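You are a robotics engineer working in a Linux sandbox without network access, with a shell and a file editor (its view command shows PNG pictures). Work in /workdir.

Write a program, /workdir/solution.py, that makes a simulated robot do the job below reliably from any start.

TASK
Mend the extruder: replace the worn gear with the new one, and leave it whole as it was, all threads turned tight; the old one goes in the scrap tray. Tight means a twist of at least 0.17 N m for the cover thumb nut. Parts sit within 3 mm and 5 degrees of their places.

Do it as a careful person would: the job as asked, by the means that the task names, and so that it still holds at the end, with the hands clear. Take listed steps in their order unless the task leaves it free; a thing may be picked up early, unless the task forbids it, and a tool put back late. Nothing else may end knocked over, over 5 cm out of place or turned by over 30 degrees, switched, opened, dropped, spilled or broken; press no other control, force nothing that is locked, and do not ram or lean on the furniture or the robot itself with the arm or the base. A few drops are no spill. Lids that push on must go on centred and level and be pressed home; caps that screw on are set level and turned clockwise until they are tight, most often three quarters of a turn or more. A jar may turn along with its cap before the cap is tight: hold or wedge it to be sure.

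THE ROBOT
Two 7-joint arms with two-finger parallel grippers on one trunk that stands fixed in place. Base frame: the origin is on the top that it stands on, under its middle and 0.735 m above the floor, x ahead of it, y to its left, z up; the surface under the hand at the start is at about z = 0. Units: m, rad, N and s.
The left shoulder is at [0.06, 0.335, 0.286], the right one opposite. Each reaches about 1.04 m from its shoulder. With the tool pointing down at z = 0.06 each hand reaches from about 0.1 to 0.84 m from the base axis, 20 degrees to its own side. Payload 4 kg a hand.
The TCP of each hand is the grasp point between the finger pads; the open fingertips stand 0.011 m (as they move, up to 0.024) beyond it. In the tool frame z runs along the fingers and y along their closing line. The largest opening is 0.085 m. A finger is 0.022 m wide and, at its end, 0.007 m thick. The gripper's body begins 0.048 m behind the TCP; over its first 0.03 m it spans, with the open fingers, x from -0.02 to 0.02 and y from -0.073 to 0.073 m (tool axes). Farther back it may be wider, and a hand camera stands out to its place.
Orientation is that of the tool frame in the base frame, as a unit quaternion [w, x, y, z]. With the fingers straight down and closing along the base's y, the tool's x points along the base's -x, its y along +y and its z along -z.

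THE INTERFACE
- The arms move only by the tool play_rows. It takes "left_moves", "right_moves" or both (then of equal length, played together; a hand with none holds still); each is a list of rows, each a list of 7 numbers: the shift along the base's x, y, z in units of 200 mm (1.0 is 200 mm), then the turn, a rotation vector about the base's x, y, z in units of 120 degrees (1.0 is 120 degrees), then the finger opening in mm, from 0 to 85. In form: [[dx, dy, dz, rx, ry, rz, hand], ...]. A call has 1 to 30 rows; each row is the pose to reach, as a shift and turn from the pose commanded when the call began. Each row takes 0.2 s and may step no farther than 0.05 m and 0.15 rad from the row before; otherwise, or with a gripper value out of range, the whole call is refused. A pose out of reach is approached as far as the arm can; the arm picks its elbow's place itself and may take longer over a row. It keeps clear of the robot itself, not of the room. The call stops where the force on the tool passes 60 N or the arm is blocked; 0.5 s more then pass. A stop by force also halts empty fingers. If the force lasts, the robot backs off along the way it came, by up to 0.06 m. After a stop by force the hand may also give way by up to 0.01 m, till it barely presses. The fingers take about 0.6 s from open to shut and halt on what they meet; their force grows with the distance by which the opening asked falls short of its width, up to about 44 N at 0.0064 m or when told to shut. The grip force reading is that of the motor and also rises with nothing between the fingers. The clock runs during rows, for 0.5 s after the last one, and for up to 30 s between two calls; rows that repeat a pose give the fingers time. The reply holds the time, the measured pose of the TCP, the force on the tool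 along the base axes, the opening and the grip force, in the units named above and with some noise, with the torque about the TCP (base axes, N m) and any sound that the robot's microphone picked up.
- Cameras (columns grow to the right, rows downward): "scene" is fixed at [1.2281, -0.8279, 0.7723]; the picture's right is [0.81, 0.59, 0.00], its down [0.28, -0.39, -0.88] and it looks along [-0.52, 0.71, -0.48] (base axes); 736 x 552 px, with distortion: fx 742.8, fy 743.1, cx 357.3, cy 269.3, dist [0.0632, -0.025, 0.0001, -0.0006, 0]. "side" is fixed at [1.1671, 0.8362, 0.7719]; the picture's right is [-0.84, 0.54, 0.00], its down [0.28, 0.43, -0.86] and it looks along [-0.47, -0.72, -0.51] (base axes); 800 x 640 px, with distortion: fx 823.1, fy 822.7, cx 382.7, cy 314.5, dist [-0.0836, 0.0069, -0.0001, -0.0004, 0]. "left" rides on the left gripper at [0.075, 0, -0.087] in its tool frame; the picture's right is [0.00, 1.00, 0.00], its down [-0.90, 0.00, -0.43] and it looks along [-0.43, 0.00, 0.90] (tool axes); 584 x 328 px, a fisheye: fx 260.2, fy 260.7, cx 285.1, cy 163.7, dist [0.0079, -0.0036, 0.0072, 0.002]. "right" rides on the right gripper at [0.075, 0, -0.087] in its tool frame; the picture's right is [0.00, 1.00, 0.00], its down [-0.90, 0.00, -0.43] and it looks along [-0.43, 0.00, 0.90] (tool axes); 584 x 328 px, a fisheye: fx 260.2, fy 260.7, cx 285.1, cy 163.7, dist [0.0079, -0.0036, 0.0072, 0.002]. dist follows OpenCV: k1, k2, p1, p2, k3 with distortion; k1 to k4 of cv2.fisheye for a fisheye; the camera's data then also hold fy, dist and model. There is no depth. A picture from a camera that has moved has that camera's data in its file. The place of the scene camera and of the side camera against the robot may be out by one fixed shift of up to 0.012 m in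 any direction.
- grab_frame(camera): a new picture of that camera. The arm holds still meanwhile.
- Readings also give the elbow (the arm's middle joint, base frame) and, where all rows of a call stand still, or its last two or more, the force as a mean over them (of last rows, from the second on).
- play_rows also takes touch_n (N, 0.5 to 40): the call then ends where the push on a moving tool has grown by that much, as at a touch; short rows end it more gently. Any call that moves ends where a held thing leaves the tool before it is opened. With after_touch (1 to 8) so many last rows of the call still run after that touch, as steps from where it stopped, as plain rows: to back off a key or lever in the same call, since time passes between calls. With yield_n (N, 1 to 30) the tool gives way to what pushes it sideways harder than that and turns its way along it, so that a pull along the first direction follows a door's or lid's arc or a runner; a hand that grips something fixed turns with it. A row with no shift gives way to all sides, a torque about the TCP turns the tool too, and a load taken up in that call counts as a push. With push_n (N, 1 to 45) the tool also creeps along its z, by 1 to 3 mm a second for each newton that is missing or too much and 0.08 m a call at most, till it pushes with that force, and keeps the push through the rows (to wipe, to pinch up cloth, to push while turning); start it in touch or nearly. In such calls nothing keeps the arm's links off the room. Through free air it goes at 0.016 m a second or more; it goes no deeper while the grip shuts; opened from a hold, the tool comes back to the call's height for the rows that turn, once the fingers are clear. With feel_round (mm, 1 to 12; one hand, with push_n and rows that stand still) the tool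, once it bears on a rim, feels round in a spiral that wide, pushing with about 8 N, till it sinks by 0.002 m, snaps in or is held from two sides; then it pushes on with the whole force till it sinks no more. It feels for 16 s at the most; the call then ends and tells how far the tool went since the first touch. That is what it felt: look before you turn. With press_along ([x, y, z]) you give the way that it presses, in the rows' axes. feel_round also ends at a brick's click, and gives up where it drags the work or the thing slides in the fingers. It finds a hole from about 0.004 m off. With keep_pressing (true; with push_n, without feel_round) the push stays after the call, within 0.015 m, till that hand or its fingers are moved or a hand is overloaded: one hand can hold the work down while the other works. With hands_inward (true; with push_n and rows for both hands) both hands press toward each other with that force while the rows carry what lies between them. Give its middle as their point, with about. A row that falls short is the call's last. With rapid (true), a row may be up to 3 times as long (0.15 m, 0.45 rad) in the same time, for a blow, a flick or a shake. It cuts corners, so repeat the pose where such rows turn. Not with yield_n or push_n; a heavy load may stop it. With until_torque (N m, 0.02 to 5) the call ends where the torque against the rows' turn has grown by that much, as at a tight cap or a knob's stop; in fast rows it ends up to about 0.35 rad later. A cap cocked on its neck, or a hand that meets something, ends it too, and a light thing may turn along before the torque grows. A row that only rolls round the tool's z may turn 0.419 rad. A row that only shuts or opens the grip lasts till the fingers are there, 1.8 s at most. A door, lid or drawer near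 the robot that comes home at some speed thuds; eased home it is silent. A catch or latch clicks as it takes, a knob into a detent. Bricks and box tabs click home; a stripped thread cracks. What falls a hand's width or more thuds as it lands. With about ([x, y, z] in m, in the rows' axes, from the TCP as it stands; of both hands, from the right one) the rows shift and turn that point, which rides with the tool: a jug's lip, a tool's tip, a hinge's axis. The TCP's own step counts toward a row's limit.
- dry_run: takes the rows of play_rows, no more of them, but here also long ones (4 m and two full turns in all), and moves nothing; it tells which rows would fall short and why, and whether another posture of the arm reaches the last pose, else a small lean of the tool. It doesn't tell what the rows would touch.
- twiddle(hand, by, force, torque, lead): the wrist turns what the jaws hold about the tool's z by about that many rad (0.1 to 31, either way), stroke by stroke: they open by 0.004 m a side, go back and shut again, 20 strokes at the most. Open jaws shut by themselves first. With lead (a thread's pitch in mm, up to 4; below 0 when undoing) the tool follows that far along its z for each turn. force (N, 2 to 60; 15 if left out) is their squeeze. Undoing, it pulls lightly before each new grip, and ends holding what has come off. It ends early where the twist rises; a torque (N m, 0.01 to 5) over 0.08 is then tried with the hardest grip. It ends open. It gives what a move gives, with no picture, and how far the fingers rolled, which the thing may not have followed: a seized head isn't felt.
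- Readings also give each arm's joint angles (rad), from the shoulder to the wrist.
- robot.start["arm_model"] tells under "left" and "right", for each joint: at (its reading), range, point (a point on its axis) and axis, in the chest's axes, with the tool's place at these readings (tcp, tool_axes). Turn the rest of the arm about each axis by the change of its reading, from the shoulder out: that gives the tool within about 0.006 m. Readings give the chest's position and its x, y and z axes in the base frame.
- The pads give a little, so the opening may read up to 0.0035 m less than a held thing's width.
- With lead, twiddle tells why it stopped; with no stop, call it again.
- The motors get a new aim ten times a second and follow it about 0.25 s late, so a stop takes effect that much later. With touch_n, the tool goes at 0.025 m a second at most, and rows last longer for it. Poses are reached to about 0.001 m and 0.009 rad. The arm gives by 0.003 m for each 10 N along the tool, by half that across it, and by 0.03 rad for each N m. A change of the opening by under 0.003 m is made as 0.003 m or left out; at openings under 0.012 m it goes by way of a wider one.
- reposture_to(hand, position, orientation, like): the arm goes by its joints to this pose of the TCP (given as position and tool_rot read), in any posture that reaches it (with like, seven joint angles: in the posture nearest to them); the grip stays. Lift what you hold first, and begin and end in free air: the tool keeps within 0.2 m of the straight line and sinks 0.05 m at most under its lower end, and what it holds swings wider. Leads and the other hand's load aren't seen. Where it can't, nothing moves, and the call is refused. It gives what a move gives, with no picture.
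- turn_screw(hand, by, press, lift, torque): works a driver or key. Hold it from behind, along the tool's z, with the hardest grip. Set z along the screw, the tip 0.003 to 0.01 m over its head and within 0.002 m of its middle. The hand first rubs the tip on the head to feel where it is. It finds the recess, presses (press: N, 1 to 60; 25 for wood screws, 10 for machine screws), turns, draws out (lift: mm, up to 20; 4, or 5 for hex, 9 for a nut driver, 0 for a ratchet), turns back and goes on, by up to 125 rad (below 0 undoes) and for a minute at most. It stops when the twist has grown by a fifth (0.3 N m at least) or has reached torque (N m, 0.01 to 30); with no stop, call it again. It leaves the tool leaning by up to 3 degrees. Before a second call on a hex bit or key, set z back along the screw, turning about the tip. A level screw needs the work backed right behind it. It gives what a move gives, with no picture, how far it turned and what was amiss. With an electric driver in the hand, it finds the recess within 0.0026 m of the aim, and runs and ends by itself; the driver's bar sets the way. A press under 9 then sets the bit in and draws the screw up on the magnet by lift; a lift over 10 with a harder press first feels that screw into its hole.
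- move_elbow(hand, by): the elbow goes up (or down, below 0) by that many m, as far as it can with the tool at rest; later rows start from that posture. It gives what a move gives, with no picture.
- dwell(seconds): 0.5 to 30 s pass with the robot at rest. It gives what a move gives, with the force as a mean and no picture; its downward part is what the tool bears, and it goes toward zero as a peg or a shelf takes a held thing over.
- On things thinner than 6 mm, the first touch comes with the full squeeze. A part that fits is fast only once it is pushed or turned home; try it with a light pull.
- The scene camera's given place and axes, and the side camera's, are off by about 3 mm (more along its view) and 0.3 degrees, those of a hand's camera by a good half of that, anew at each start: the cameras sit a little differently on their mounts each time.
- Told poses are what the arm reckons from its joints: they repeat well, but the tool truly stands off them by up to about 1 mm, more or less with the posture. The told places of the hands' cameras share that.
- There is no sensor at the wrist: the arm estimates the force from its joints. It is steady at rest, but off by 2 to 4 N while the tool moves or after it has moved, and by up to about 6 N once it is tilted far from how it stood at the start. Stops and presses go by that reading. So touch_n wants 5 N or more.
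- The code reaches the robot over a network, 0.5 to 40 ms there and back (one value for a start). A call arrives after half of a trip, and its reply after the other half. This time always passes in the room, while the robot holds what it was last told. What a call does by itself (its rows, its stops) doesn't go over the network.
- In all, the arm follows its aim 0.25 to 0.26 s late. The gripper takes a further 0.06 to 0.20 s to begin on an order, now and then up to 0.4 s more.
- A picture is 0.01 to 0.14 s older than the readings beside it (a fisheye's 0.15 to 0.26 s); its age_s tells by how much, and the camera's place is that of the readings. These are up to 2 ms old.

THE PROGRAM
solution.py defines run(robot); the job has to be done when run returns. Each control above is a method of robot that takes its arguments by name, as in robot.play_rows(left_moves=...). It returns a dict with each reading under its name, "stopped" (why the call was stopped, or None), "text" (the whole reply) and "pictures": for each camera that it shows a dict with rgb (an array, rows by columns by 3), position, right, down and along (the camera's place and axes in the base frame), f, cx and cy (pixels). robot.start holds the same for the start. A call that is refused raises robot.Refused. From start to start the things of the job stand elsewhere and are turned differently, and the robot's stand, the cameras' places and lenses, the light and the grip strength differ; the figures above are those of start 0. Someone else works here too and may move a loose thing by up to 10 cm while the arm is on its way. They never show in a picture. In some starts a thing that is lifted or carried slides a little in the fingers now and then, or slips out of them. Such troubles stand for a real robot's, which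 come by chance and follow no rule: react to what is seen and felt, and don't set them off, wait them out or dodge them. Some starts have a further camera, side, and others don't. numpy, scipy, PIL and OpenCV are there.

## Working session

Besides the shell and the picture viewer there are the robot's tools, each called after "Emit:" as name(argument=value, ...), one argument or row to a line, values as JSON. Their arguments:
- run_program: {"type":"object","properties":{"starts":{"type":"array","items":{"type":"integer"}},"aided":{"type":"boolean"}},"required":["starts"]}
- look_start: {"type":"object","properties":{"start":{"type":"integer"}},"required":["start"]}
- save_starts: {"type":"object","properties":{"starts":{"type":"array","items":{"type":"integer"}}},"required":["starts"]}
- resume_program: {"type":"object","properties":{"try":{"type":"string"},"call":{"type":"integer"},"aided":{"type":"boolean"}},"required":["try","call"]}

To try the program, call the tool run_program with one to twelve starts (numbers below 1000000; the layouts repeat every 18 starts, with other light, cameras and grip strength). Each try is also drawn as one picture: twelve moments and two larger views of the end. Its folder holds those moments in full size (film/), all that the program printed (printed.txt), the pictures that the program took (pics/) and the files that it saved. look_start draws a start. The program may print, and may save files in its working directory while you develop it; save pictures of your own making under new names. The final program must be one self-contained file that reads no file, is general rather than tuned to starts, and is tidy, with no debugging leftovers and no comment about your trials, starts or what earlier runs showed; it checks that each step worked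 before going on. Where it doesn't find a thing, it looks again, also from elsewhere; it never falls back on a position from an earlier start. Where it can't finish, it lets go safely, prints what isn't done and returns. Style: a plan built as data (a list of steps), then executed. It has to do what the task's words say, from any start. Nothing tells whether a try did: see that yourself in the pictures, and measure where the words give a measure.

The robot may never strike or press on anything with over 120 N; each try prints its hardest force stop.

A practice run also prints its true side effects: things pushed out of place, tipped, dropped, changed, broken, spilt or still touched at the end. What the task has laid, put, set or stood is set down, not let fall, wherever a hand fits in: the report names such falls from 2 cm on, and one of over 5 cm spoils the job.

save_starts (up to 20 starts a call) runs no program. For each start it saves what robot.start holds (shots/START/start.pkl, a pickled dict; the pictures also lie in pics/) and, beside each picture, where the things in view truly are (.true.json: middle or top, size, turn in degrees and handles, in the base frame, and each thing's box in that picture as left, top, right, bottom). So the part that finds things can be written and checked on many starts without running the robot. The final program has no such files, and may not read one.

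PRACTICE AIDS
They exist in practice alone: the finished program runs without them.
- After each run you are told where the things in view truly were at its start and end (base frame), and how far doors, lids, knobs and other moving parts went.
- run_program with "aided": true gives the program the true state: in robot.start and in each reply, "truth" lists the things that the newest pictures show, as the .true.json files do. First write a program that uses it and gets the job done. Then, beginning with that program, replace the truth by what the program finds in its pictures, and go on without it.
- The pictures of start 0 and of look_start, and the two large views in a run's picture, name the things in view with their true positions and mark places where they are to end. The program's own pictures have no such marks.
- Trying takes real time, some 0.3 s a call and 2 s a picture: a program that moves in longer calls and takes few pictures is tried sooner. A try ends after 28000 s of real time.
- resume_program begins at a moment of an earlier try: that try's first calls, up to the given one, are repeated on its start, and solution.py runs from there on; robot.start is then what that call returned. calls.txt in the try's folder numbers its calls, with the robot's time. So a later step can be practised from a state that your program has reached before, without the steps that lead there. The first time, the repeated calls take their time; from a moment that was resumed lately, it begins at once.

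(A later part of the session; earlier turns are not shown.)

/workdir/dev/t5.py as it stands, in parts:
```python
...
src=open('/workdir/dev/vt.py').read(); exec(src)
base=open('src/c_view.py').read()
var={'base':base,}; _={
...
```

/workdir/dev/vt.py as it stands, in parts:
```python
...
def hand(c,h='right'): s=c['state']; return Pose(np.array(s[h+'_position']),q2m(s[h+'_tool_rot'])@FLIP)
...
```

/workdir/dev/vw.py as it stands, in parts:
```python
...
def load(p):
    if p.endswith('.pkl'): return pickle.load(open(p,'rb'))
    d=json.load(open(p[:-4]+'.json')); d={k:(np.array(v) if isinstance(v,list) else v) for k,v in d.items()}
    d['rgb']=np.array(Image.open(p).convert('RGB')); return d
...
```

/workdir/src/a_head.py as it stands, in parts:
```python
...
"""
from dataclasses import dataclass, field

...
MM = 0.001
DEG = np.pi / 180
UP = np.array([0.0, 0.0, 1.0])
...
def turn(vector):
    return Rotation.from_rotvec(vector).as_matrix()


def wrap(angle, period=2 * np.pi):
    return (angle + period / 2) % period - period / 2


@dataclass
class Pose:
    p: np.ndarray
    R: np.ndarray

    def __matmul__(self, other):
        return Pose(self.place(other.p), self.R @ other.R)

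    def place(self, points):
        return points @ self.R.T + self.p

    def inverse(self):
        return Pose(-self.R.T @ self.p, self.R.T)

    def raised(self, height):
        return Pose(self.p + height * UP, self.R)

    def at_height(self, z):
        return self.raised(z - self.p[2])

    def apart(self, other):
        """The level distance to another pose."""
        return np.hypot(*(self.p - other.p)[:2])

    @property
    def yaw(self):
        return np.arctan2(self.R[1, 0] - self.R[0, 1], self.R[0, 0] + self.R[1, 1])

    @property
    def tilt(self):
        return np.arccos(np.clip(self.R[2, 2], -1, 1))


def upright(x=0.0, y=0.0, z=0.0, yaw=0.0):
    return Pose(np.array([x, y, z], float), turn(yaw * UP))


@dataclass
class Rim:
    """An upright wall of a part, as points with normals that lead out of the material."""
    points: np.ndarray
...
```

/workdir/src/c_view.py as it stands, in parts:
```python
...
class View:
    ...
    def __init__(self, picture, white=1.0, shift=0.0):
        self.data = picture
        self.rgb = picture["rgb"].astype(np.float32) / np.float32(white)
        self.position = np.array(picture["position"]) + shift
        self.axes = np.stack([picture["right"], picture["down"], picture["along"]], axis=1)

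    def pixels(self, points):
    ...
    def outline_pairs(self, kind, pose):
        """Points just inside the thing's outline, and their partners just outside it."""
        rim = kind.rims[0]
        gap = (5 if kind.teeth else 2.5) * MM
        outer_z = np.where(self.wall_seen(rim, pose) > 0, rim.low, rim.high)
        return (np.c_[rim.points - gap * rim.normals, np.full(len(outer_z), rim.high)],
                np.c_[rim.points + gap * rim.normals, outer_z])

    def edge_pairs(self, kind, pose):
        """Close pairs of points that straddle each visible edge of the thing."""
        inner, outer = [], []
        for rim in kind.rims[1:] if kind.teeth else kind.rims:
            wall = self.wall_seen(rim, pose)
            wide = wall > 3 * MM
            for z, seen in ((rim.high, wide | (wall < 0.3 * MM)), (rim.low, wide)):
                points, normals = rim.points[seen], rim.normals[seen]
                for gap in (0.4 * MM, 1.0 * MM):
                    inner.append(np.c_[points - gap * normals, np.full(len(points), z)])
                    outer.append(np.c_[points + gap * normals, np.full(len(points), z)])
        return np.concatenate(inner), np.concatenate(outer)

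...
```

View /workdir/v/a.png

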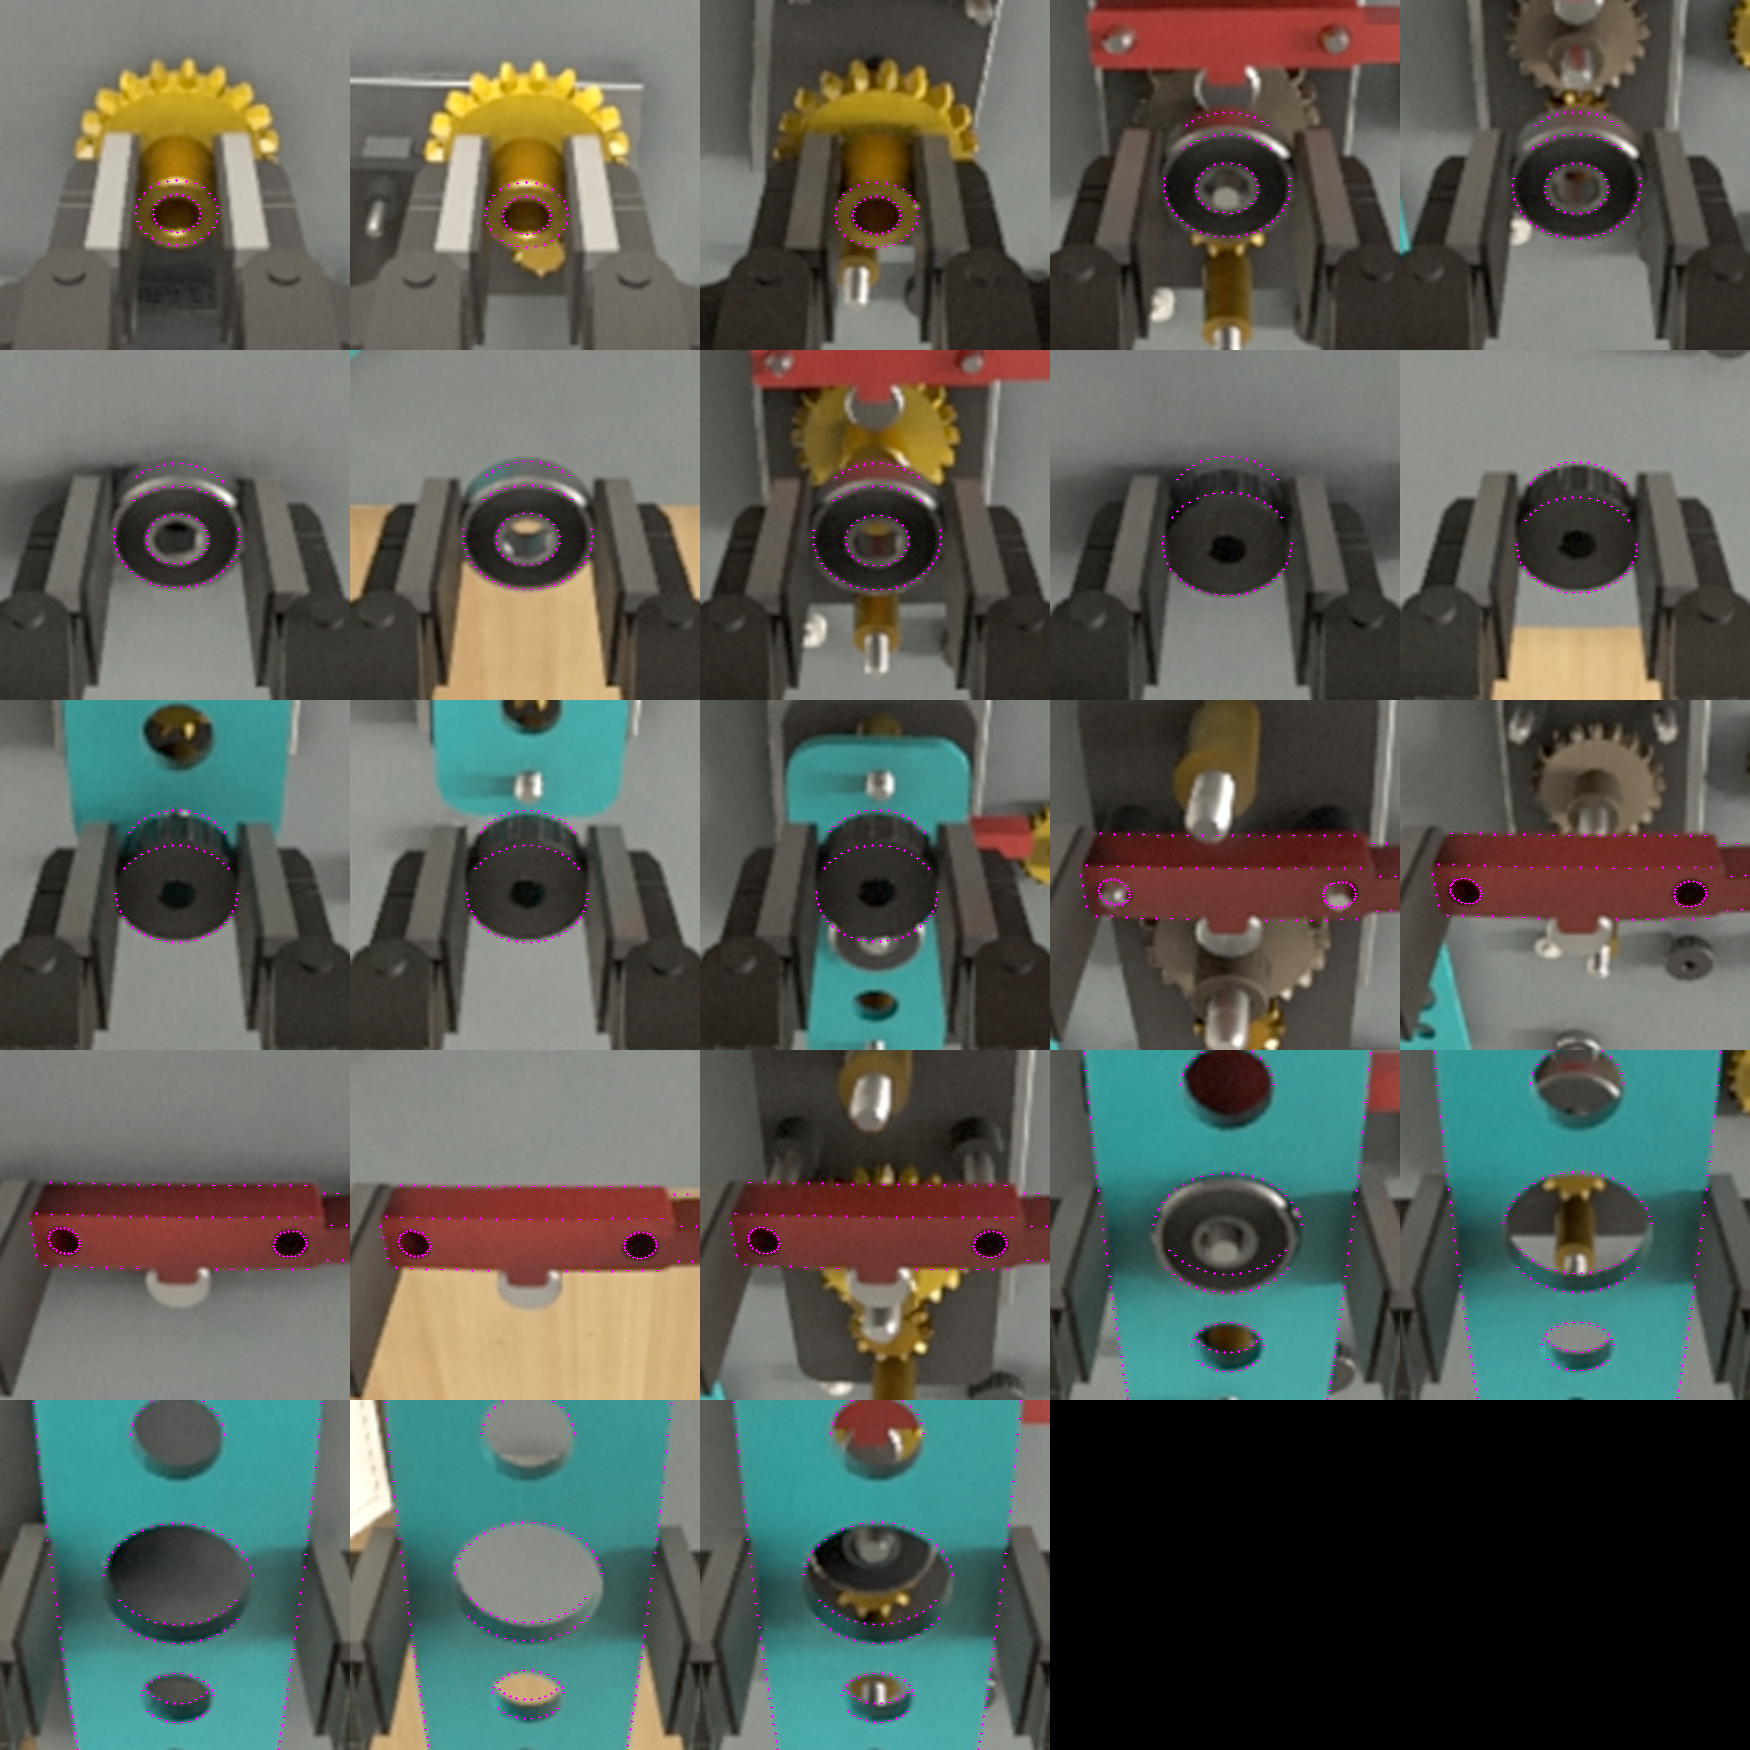

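```bash
cd /workdir; cat dev/e6.py; grep -h -E "twiddle|until|stopped" runs/008_start0/printed.txt | cut -c1-420 | head -20; grep -h -E "INSERT|touch|NUT|short" runs/006_start0/printed.txt | cut -c1-330 | head -14; grep -h "reach" runs/009_start5/printed.txt | cut -c1-500 | head -3
```

```text
def stroke(a, S, g, **kw):
    N = int(np.ceil(S / 0.41))
    return a.rows([(O, O, g)] + [(O, -Z * S * k / N, g) for k in range(1, N + 1)], 'do', **kw)
def back(a, S, dz, g=32):
    N = int(np.ceil(S / 0.41)); up = Z * dz
    return a.rows([(O, O, g)] + [(up, O, g)] + [(up, Z * S * k / N, g) for k in range(1, N + 1)], 'back')
def look(a, name='tmp'): a.pic(name); a.tr('nut')
def run(robot):
    a = Arm(robot, 'right'); a.grip = 0
    c = np.array([0.57, -0.0698, 0]); R = down(-90)
    a.jaw(32); a.go(c + [0, -0.052, 0.131], down(-135)); a.roll(np.radians(135))
    for i in range(5):
        rep = stroke(a, 5.1, 0); look(a)
        back(a, 5.1, -0.0008)
    a.roll(-0.5)
    a.jaw(0, hold=1)
    for i in range(22):
        a.rel(w=-Z * 0.2, astep=0.1, tag='hard'); look(a, f'h{i}')
    a.rel(hold=4, tag='rest')
    a.rel(w=Z * 0.02, hold=2, tag='relax')
    a.jaw(32, hold=2)
    a.roll(np.radians(-90) - np.arctan2(-a.R[0, 1], a.R[1, 1]) + (2 * np.pi if a.j7() < -1.0 else 0))
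    a.tw(by=1.5, force=20, torque=0.25, lead=1.0); look(a)
twiddle {'by': 1.5, 'force': 20, 'torque': 0.25, 'lead': 1.0} t=545.6 p(569.6 -120.9 125.6) e(-0.4 0.9 -1.4) tilt(-0.0 -0.3) yaw=-92.8 F(0.3 0.9 -0.1) T(-0.14 -0.04 -0.08) o=37.2/0 j7=0.57 ez=0.53 ['fingers rolled: 0.035', 'strokes: 2', 'stopped: the twist at the wrist rose to the torque asked for']
touch t=258.9 p(549.7 -280.2 36.7) e(-0.3 -0.4 8.2) tilt(-0.0 -0.2) yaw=-90.1 F(-0.1 1.1 -0.2) T(-0.12 -0.13 0.01) o=27.9/44 j7=1.29 ez=0.58 ["stopped in row 5 (right hand): the force on the tool changed by as much as was asked; the commanded pose now lies on the row's line, as far along as the tool got"]
touch t=276.0 p(650.2 -279.3 28.4) e(0.2 0.5 8.4) tilt(0.1 -0.1) yaw=-90.2 F(-1.0 -0.2 -0.2) T(0.03 -0.15 -0.03) o=72.9/44 j7=1.34 ez=0.53 ["stopped in row 5 (right hand): the force on the tool changed by as much as was asked; the commanded pose now lies on the row's line, as far along as the tool got"]
touch t=295.3 p(520.4 51.0 44.8) e(0.4 0.8 7.3) tilt(-0.0 0.2) yaw=-89.8 F(-2.1 -0.6 0.0) T(0.09 -0.34 -0.04) o=15.9/44 j7=0.74 ez=0.53 ["stopped in row 6 (right hand): the force on the tool changed by as much as was asked; the commanded pose now lies on the row's line, as far along as the tool got"]
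INSERT t=321.4 p(570.0 -70.9 102.3) e(0.0 -1.1 3.8) tilt(-0.2 0.3) yaw=-83.2 F(-1.6 -1.6 7.1) T(0.09 0.12 0.12) o=15.6/43 j7=1.04 ez=0.57 
   short by -1.1999999999999926
INSERT t=341.1 p(579.1 -44.7 96.8) e(-0.4 -0.9 4.8) tilt(-0.1 -0.1) yaw=-89.9 F(-0.8 0.3 0.1) T(-0.07 -0.21 -0.08) o=72.9/44 j7=0.91 ez=0.55 ["stopped in row 12 (right hand): the force on the tool changed by as much as was asked; the commanded pose now lies on the row's line, as far along as the tool got"]
   short by -0.20000000000000573
INSERT t=359.3 p(570.0 -69.5 119.2) e(0.0 0.3 4.7) tilt(-0.1 0.2) yaw=-90.2 F(-1.1 -1.7 -0.2) T(0.26 -0.18 0.06) o=27.9/43 j7=0.92 ez=0.58 ["stopped in row 11 (right hand): the force on the tool changed by as much as was asked; the commanded pose now lies on the row's line, as far along as the tool got"]
   short by -0.2999999999999947
INSERT t=377.9 p(570.4 -70.5 114.1) e(0.4 -0.7 5.6) tilt(-0.0 -0.2) yaw=-90.1 F(-1.4 -0.3 0.9) T(0.00 -0.20 0.02) o=48.0/44 j7=0.91 ez=0.57 ["stopped in row 11 (right hand): the force on the tool changed by as much as was asked; the commanded pose now lies on the row's line, as far along as the tool got"]
   short by 0.5999999999999894
NUT t=392.8 p(569.9 -121.7 133.4) e(-0.1 0.1 5.4) tilt(0.0 -0.2) yaw=-90.0 F(-0.5 -0.3 -0.5) T(0.02 -0.02 0.03) o=24.9/44 j7=0.99 ez=0.59 ["stopped in row 5 (right hand): the force on the tool changed by as much as was asked; the commanded pose now lies on the row's line, as far along as the tool got"]
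go t=4.0 p(532.1 -266.7 269.0) e(-37.9 -76.7 9.0) tilt(0.1 -0.0) yaw=-43.9 F(-0.4 0.7 -0.6) T(-0.14 -0.17 -0.02) o=85.1/0 j7=-3.06 ez=0.44 ['right hand out of reach, approached as far as the arm can: row 6 (row 6: joint 6, 7 at its end (1 is at the shoulder); short by 0.01 m and 0.087 rad)']
go t=6.0 p(530.8 -228.5 165.8) e(-39.2 -108.5 15.8) tilt(0.0 -0.3) yaw=-43.4 F(0.3 -0.4 0.1) T(0.11 -0.21 0.01) o=85.1/0 j7=-3.06 ez=0.33 ['right hand out of reach, approached as far as the arm can: row 1 (row 1: joint 6, 7 at its end (1 is at the shoulder); short by 0.012 m and 0.0 rad)']
roll t=6.8 p(529.5 -228.9 165.5) e(-40.5 -108.9 15.5) tilt(0.6 0.1) yaw=-43.9 F(0.6 -0.6 0.1) T(0.17 -0.14 -0.03) o=85.1/0 j7=-3.06 ez=0.34 ['right hand out of reach, approached as far as the arm can: row 1 (row 1: joint 6, 7 at its end (1 is at the shoulder); short by 0.001 m and 0.384 rad)']
```

```bash
cd /workdir; cat > src/b_parts.py <<'E'

# ---------------------------------------------------------------- the things of the job

@dataclass
class Kind:
    """What a thing looks like and how it is held."""
    outline: Rim
    details: list               # the rims by which its pose is measured
    height: float
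    hue: float = None           # None for dark things
    saturation: tuple = (0.3, 1.0)
    period: float = 0.0         # the turn after which it looks the same, 0 if round
    teeth: int = 0
    width: float = 0.0          # across the grip, which is along its x
    grip: tuple = (0, 0, 0)     # the TCP in the part's frame
    lead_in: float = 0.0        # how far it slides down its shaft, pins or studs

    @property
    def opening(self):
        return min(self.width + 14 * MM, 85 * MM)


def gear_kind(hue, saturation):
    hub = [round_rim(7.7, 25, 25), round_rim(4.46, 25, 25, hole=True)]
    return Kind(round_rim(19, 0, 8), hub, 25 * MM, hue, saturation, teeth=20,
                width=16 * MM, grip=(0, 0, 34.5 * MM), lead_in=37 * MM)


NEW_GEAR = gear_kind(43 * DEG, (0.5, 1.0))
WORN_GEAR = gear_kind(26 * DEG, (0.15, 0.5))
NUT = Kind(round_rim(12.2, 0, 14), [round_rim(11.9, 0.5, 14), round_rim(3, 14, 14)], 14 * MM,
           width=24.6 * MM, grip=(0, 0, 27 * MM), lead_in=7 * MM)
BEARING = Kind(round_rim(13, 0, 9), [round_rim(12.5, 9, 9), round_rim(6.2, 9, 9, hole=True)],
               9 * MM, width=28 * MM, grip=(0, 0, 25.5 * MM), lead_in=13 * MM)
COVER_RIMS = [box_rim(24, 62, 11, 0, 6), round_rim(14.4, 0, 6, hole=True),
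              round_rim(7.9, 0, 6, (0, -30.9), hole=True), round_rim(7.9, 0, 6, (0, 30.9), hole=True)]
COVER = Kind(COVER_RIMS[0], COVER_RIMS, 6 * MM, 182 * DEG, period=np.pi,
             width=48 * MM, grip=(0, 0, 16.5 * MM), lead_in=14 * MM)
IDLER_RIMS = [straight_rim([(-27, -6, -6, -6), (6, -6, 26, -6), (27, -4, 46, -4), (46, -3, 46, 3),
                            (46, 4, 27, 4), (26, 6, -27, 6), (-27, 5, -27, -5)], 0, 11),
              round_rim(3, 11, 11, (-21, 0), hole=True), round_rim(3, 11, 11, (21, 0), hole=True)]
IDLER = Kind(IDLER_RIMS[0], IDLER_RIMS, 11 * MM, 2 * DEG, period=2 * np.pi,
             width=73 * MM, grip=(9.5 * MM, 0, 17 * MM), lead_in=15 * MM)
TRAY_RIM = box_rim(50, 42.5, 6, 0, 24)
TRAY = Kind(TRAY_RIM, [TRAY_RIM], 24 * MM, 2 * DEG, period=np.pi)
TRAY_FLOOR = 4 * MM


@dataclass
class Thing:
    """A thing of the job. Its seat and its parking place are in the extruder's frame."""
    name: str
    kind: Kind
    seat: Pose = None
    parking: tuple = None
    seated: bool = False
    pose: Pose = None           # where it was last seen or left, in the base frame
    strokes: int = 0            # of a nut: how many it took to undo it


def job_things():
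    return {thing.name: thing for thing in [
        Thing("first nut", NUT, upright(0, -0.052, 0.101), (0.045, -0.130), True),
        Thing("second nut", NUT, upright(0, 0.052, 0.101), (0.105, -0.130), True),
        Thing("cover", COVER, upright(0, 0, 0.095), None, True),
        Thing("bearing", BEARING, upright(0, 0, 0.094), (-0.020, -0.210), True),
        Thing("idler", IDLER, upright(0, 0.0263, 0.080), (0.065, -0.210), True),
        Thing("worn gear", WORN_GEAR, upright(0, 0, 0.069), None, True),
        Thing("new gear", NEW_GEAR, upright(0, 0, 0.069)),
        Thing("tray", TRAY)]}


BOARD_TOP = 0.011
BOARD_HALF = np.array([0.15, 0.30])
COVER_REST = upright(-0.108, -0.158, 0.020)
# What is fixed to the board, as x, y, half length in x, half length in y and height of the top.
FIXTURES = [(0, 0, 0.042, 0.072, 0.020), (0, 0, 0.028, 0.066, 0.110),
            (-0.108, -0.117, 0.014, 0.004, 0.020), (-0.108, -0.199, 0.014, 0.004, 0.020),
            (-0.031, -0.124, 0.007, 0.007, 0.040)]

E
python3 - <<'E'
s=open('src/a_head.py').read()
i=s.index('@dataclass\nclass Rim')
s=s[:i]+'''@dataclass
class Rim:
    """An upright wall of a part, as points with normals that lead out of the material."""
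    points: np.ndarray
    normals: np.ndarray
    low: float
    high: float


def round_rim(radius, low, high, at=(0, 0), hole=False):
    """A circle, given in mm."""
    count = 4 * int(np.clip(radius, 6, 12))
    angles = (np.arange(count) + 0.5) * 2 * np.pi / count
    normals = np.c_[np.cos(angles), np.sin(angles)]
    return Rim((at + radius * normals) * MM, -normals if hole else normals, low * MM, high * MM)


def straight_rim(sides, low, high):
    """Sides (x0, y0, x1, y1) that have the material on their left, given in mm."""
    points, normals = [], []
    for side in np.array(sides, float):
        along = side[2:] - side[:2]
        length = np.hypot(*along)
        count = int(np.ceil(length / 3))
        points += [side[:2] + along * (i + 0.5) / count for i in range(count)]
        normals += [[along[1] / length, -along[0] / length]] * count
    return Rim(np.array(points) * MM, np.array(normals), low * MM, high * MM)


def box_rim(half_x, half_y, corner, low, high):
    """A rectangle with round corners, given in mm."""
    x, y = half_x - corner, half_y - corner
    sides = straight_rim([(half_x, -y, half_x, y), (x, half_y, -x, half_y),
                          (-half_x, y, -half_x, -y), (-x, -half_y, x, -half_y)], low, high)
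    arcs = round_rim(corner, low, high)
    corners = arcs.points + np.sign(arcs.normals) * [x * MM, y * MM]
    return Rim(np.r_[sides.points, corners], np.r_[sides.normals, arcs.normals],
               sides.low, sides.high)

'''
s=s.replace('from dataclasses import dataclass, field','from dataclasses import dataclass')
open('src/a_head.py','w').write(s)
s=open('src/c_view.py').read()
s=s.replace('kind.rims[0]','kind.outline').replace('kind.rims[1:] if kind.teeth else kind.rims','kind.details')
s=s.replace('''        self.axes = np.stack([picture["right"], picture["down"], picture["along"]], axis=1)
''','''        self.axes = np.stack([picture["right"], picture["down"], picture["along"]], axis=1)
''')
open('src/c_view.py','w').write(s)
E
cat > src/d_arm.py <<'E'

# ---------------------------------------------------------------- moving

class Setback(Exception):
    """A step did not work out and has to be tried again."""


FINGERS_DOWN = np.diag([-1.0, 1.0, -1.0])
TRAVEL_HEIGHT = 0.168
REACH = 0.675
WRIST_RANGE = 2.55
FINGER_LENGTH = 24 * MM


class Arm:
    """One arm, moved by absolute poses of its hand."""

    def __init__(self, robot, side, readings):
        self.robot, self.side, self.readings = robot, side, readings
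        model = readings["arm_model"][side]
        self.shoulder = np.add(readings["chest position"], model["point"][1])
        self.wrist_sense = -np.sign(np.dot(model["axis"][6], model["tool_axes"][2]))
        self.camera_shift = np.zeros(3)
        self.held = None        # the thing in the fingers
        self.grip = None        # its pose in the hand's frame
        self.jaws = min(self.opening, 85 * MM)
        self.aim, self.landings = self.pose, 1

    @property
    def pose(self):
        w, x, y, z = self.readings[self.side + "_tool_rot"]
        return Pose(np.array(self.readings[self.side + "_position"]),
                    Rotation.from_quat([x, y, z, w]).as_matrix() @ FINGERS_DOWN)

    @property
    def opening(self):
        return self.readings[self.side + "_opening"]

    @property
    def wrist(self):
        """The last joint's angle, counted anticlockwise from above."""
        return self.wrist_sense * self.readings[self.side + "_joint angles"][6]

    def reaches(self, pose):
        return np.hypot(*(pose.p - self.shoulder)[:2]) <= REACH

    def wrist_for(self, pose):
        """About where the wrist would stand with the hand at this pose."""
        here, there = self.aim.p - self.shoulder, pose.p - self.shoulder
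        swing = np.arctan2(there[1], there[0]) - np.arctan2(here[1], here[0])
        return wrap(self.wrist + pose.yaw - self.aim.yaw - swing)

    def grasps(self, kind):
        return abs(self.opening - kind.width) < min(2.5 * MM + 0.02 * kind.width, 0.12 * kind.width)

    def call(self, control, **arguments):
        reply = getattr(self.robot, control)(**arguments)
        self.readings.update(reply)
        return reply

    def play(self, steps, **options):
        """Plays rows of (shift, rotation vector, opening) and returns why they stopped."""
        rows = [[*map(float, shift / 0.2), *map(float, spin / (120 * DEG)), float(jaws / MM)]
                for shift, spin, jaws in steps]
        reply = self.call("play_rows", **{self.side + "_moves": rows}, **options)
        shift, spin, self.jaws = steps[-1]
        if reply["stopped"] and "touch_n" in options and not spin.any():
            part = (self.pose.p - self.aim.p) @ shift / (shift @ shift)
            self.aim = Pose(self.aim.p + part * shift, self.aim.R)
        elif reply["stopped"] or "push_n" in options or "out of reach" in reply["text"]:
            self.aim, self.landings = self.pose, 1
        else:
            self.aim = Pose(self.aim.p + shift, turn(spin) @ self.aim.R)
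        if self.held and self.jaws == 0 and self.opening < 0.7 * self.held.kind.width:
            lost, self.held = self.held, None
            lost.pose, lost.seated = self.pose @ self.grip, False
            raise Setback(f"the {lost.name} slipped out of the fingers")
        if "out of reach" in reply["text"]:
            raise Setback(f"the {self.side} hand could not reach its aim")
        return reply["stopped"]

    def move(self, target, step=0.04, **options):
        """A straight move that ends at rest. Returns why it stopped early, if it did."""
        while True:
            shift = target.p - self.aim.p
            spin = Rotation.from_matrix(target.R @ self.aim.R.T).as_rotvec()
            if "touch_n" in options and np.linalg.norm(spin) < 0.01:
                spin = np.zeros(3)
            count = int(np.ceil(max(np.linalg.norm(shift) / step, np.linalg.norm(spin) / 0.14, 1)))
            parts = [min(i / count, 1) for i in range(1, min(count + 1, 30) + 1)]
            stopped = self.play([(shift * t, spin * t, self.jaws) for t in parts], **options)
            if stopped or parts[-1] == 1:
                return stopped

    def glide(self, target):
        """A move through free air. Each landing tells a little better where the arm aims."""
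        if self.move(target):
            raise Setback(f"the {self.side} hand met something on its way")
        error = self.pose.p - self.aim.p
        self.landings = 1 if np.linalg.norm(error) > 2 * MM else min(self.landings + 1, 4)
        spin = Rotation.from_matrix(self.pose.R @ self.aim.R.T).as_rotvec()
        self.aim = Pose(self.aim.p + error / self.landings, turn(spin / self.landings) @ self.aim.R)

    def roll(self, angle, jaws=None, rise=0.0, **options):
        """Sets the fingers, then rolls the hand about its own axis."""
        jaws = self.jaws if jaws is None else jaws
        count = int(np.ceil(abs(angle) / 0.4))
        axis, still = self.aim.R[:, 2], np.zeros(3)
        steps = [(still, still, jaws)] + [(rise * UP, still, jaws)] * bool(rise)
        steps += [(rise * UP, axis * angle * (i + 1) / count, jaws) for i in range(count)]
        return self.play(steps, **options)

    def set_jaws(self, opening):
        self.play([(np.zeros(3), np.zeros(3), opening)] * 2)

    def rise(self):
        if self.aim.p[2] < TRAVEL_HEIGHT - 2 * MM:
            self.glide(upright(*self.aim.p[:2], TRAVEL_HEIGHT, self.aim.yaw))

    def travel(self, target, jaws=None):
        """Up, across and down to the target, turning the way that the wrist allows."""
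        if self.aim.apart(target) > 8 * MM or abs(wrap(target.yaw - self.aim.yaw)) > 15 * DEG:
            self.rise()
            roll = self.wrist_for(target) - self.wrist_for(Pose(target.p, self.aim.R))
            if abs(self.wrist_for(Pose(target.p, self.aim.R)) - self.wrist) > np.pi:
                roll += np.copysign(2 * np.pi, self.wrist_for(Pose(target.p, self.aim.R)))
            if abs(roll) > 1.0 and self.roll(np.clip(self.wrist + roll, -2.3, 2.3) - self.wrist):
                raise Setback(f"the {self.side} hand met something on its way")
            self.jaws = self.jaws if jaws is None else jaws
            if target.p[2] < TRAVEL_HEIGHT - 25 * MM:
                self.glide(target.at_height(TRAVEL_HEIGHT))
            elif target.p[2] < TRAVEL_HEIGHT:
                self.glide(target.at_height(TRAVEL_HEIGHT))
        self.jaws = self.jaws if jaws is None else jaws
        self.glide(target)

    def feel_down(self, target, beyond, force):
        """Sinks gently to the target or a little beyond. Returns how far above it that ended."""
        for _ in range(3):
            before = self.pose.p[2]
            slow = self.aim.p[2] - target.p[2] < 16 * MM
            stopped = None if slow else self.move(target.raised(10 * MM), 5 * MM, touch_n=force)
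            stopped = stopped or self.move(target.raised(-beyond), 2 * MM, touch_n=force)
            if not stopped or self.pose.p[2] - target.p[2] < 2 * MM or before - self.pose.p[2] < MM:
                break
        return self.pose.p[2] - target.p[2]

    def relax(self):
        """Takes the sideways strain off something that the fingers hold in its seat."""
        strain = (self.pose.p - self.aim.p) * [1, 1, 0]
        if np.linalg.norm(strain) > 0.5 * MM:
            self.move(Pose(self.aim.p + 1.3 * strain, self.aim.R))

    def tug(self):
        """Pulls lightly on the nut in the fingers and tells whether it came along."""
        start, height = self.aim, self.pose.p[2]
        self.move(start.raised(5 * MM), 2.5 * MM)
        if self.pose.p[2] - height > 3.6 * MM:
            return True
        self.move(start, 5 * MM)
        return False

    def let_go(self, opening):
        self.held = None
        self.set_jaws(opening)

    def shape(self, opening):
        """Points on the undersides of the fingers, their links, the body and the camera."""
        half = opening / 2
        sides = [(0.011, half, -FINGER_LENGTH), (0.011, half + 0.013, -FINGER_LENGTH),
                 (0.014, half + 0.022, 0.005), (0.020, half + 0.032, 0.028), (0.030, 0.030, 0.080),
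                 (0.065, 0.020, 0.078)]
        points = [(x * i, y * j, z) for x, y, z in sides for i in (-1, 0, 1) for j in (-1, 1)]
        return np.array(points + [(-0.097, y, 0.080) for y in (-0.02, 0.02)])

E
python3 - <<'E'
s=open('/workdir/src/d_arm.py').read()
i=s.index('    def travel('); j=s.index('    def feel_down')
s=s[:i]+'''    def travel(self, target, jaws=None):
        """Up, across and down to the target, turning the way that the wrist allows."""
        far = self.aim.apart(target) > 8 * MM or abs(wrap(target.yaw - self.aim.yaw)) > 15 * DEG
        if far:
            self.rise()
        self.jaws = self.jaws if jaws is None else jaws
        if far:
            roll = self.wrist_for(target) - self.wrist
            if abs(roll) > 1.2 and self.roll(roll):
                raise Setback(f"the {self.side} hand met something on its way")
            if target.p[2] < TRAVEL_HEIGHT:
                self.glide(target.at_height(TRAVEL_HEIGHT))
        self.glide(target)

'''+s[j:]
open('/workdir/src/d_arm.py','w').write(s)
E
python3 -c "
import pickle;d=pickle.load(open('/workdir/shots/0/start.pkl','rb'));print(d['chest position'],d['right_opening'],d['text'][-900:])"
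```

```text
[0.0002, 0.0001, 0.2855] 0.0852 t: 0.0
left_position: [0.4235, 0.1794, 0.3629]
left_tool_rot: [0.0, -0.001, 1.0, 0.0]
left_force: [0.0, 0.0, 0.0]
left_torque: [0.0, 0.0, 0.0]
left_opening: 0.0852
left_gripper_force: 0.1
left_joint angles: [-0.068, 0.241, -0.6, 1.447, 0.136, 1.496, 2.613]
left_elbow: [0.156, 0.3432, 0.6951]
right_position: [0.4268, -0.1712, 0.3288]
right_tool_rot: [0.001, 0.0, 1.0, 0.001]
right_force: [0.0, 0.0, 0.0]
right_torque: [0.0, 0.0, 0.0]
right_opening: 0.0852
right_gripper_force: 0.1
right_joint angles: [-0.187, 0.309, -0.805, 1.522, 0.223, 1.405, 2.51]
right_elbow: [0.1801, -0.36, 0.688]
chest position: [0.0002, 0.0001, 0.2855]
chest axes: [[1.0, 0.0004, 0.0], [-0.0004, 1.0, 0.0], [0.0, 0.0, 1.0]]
```

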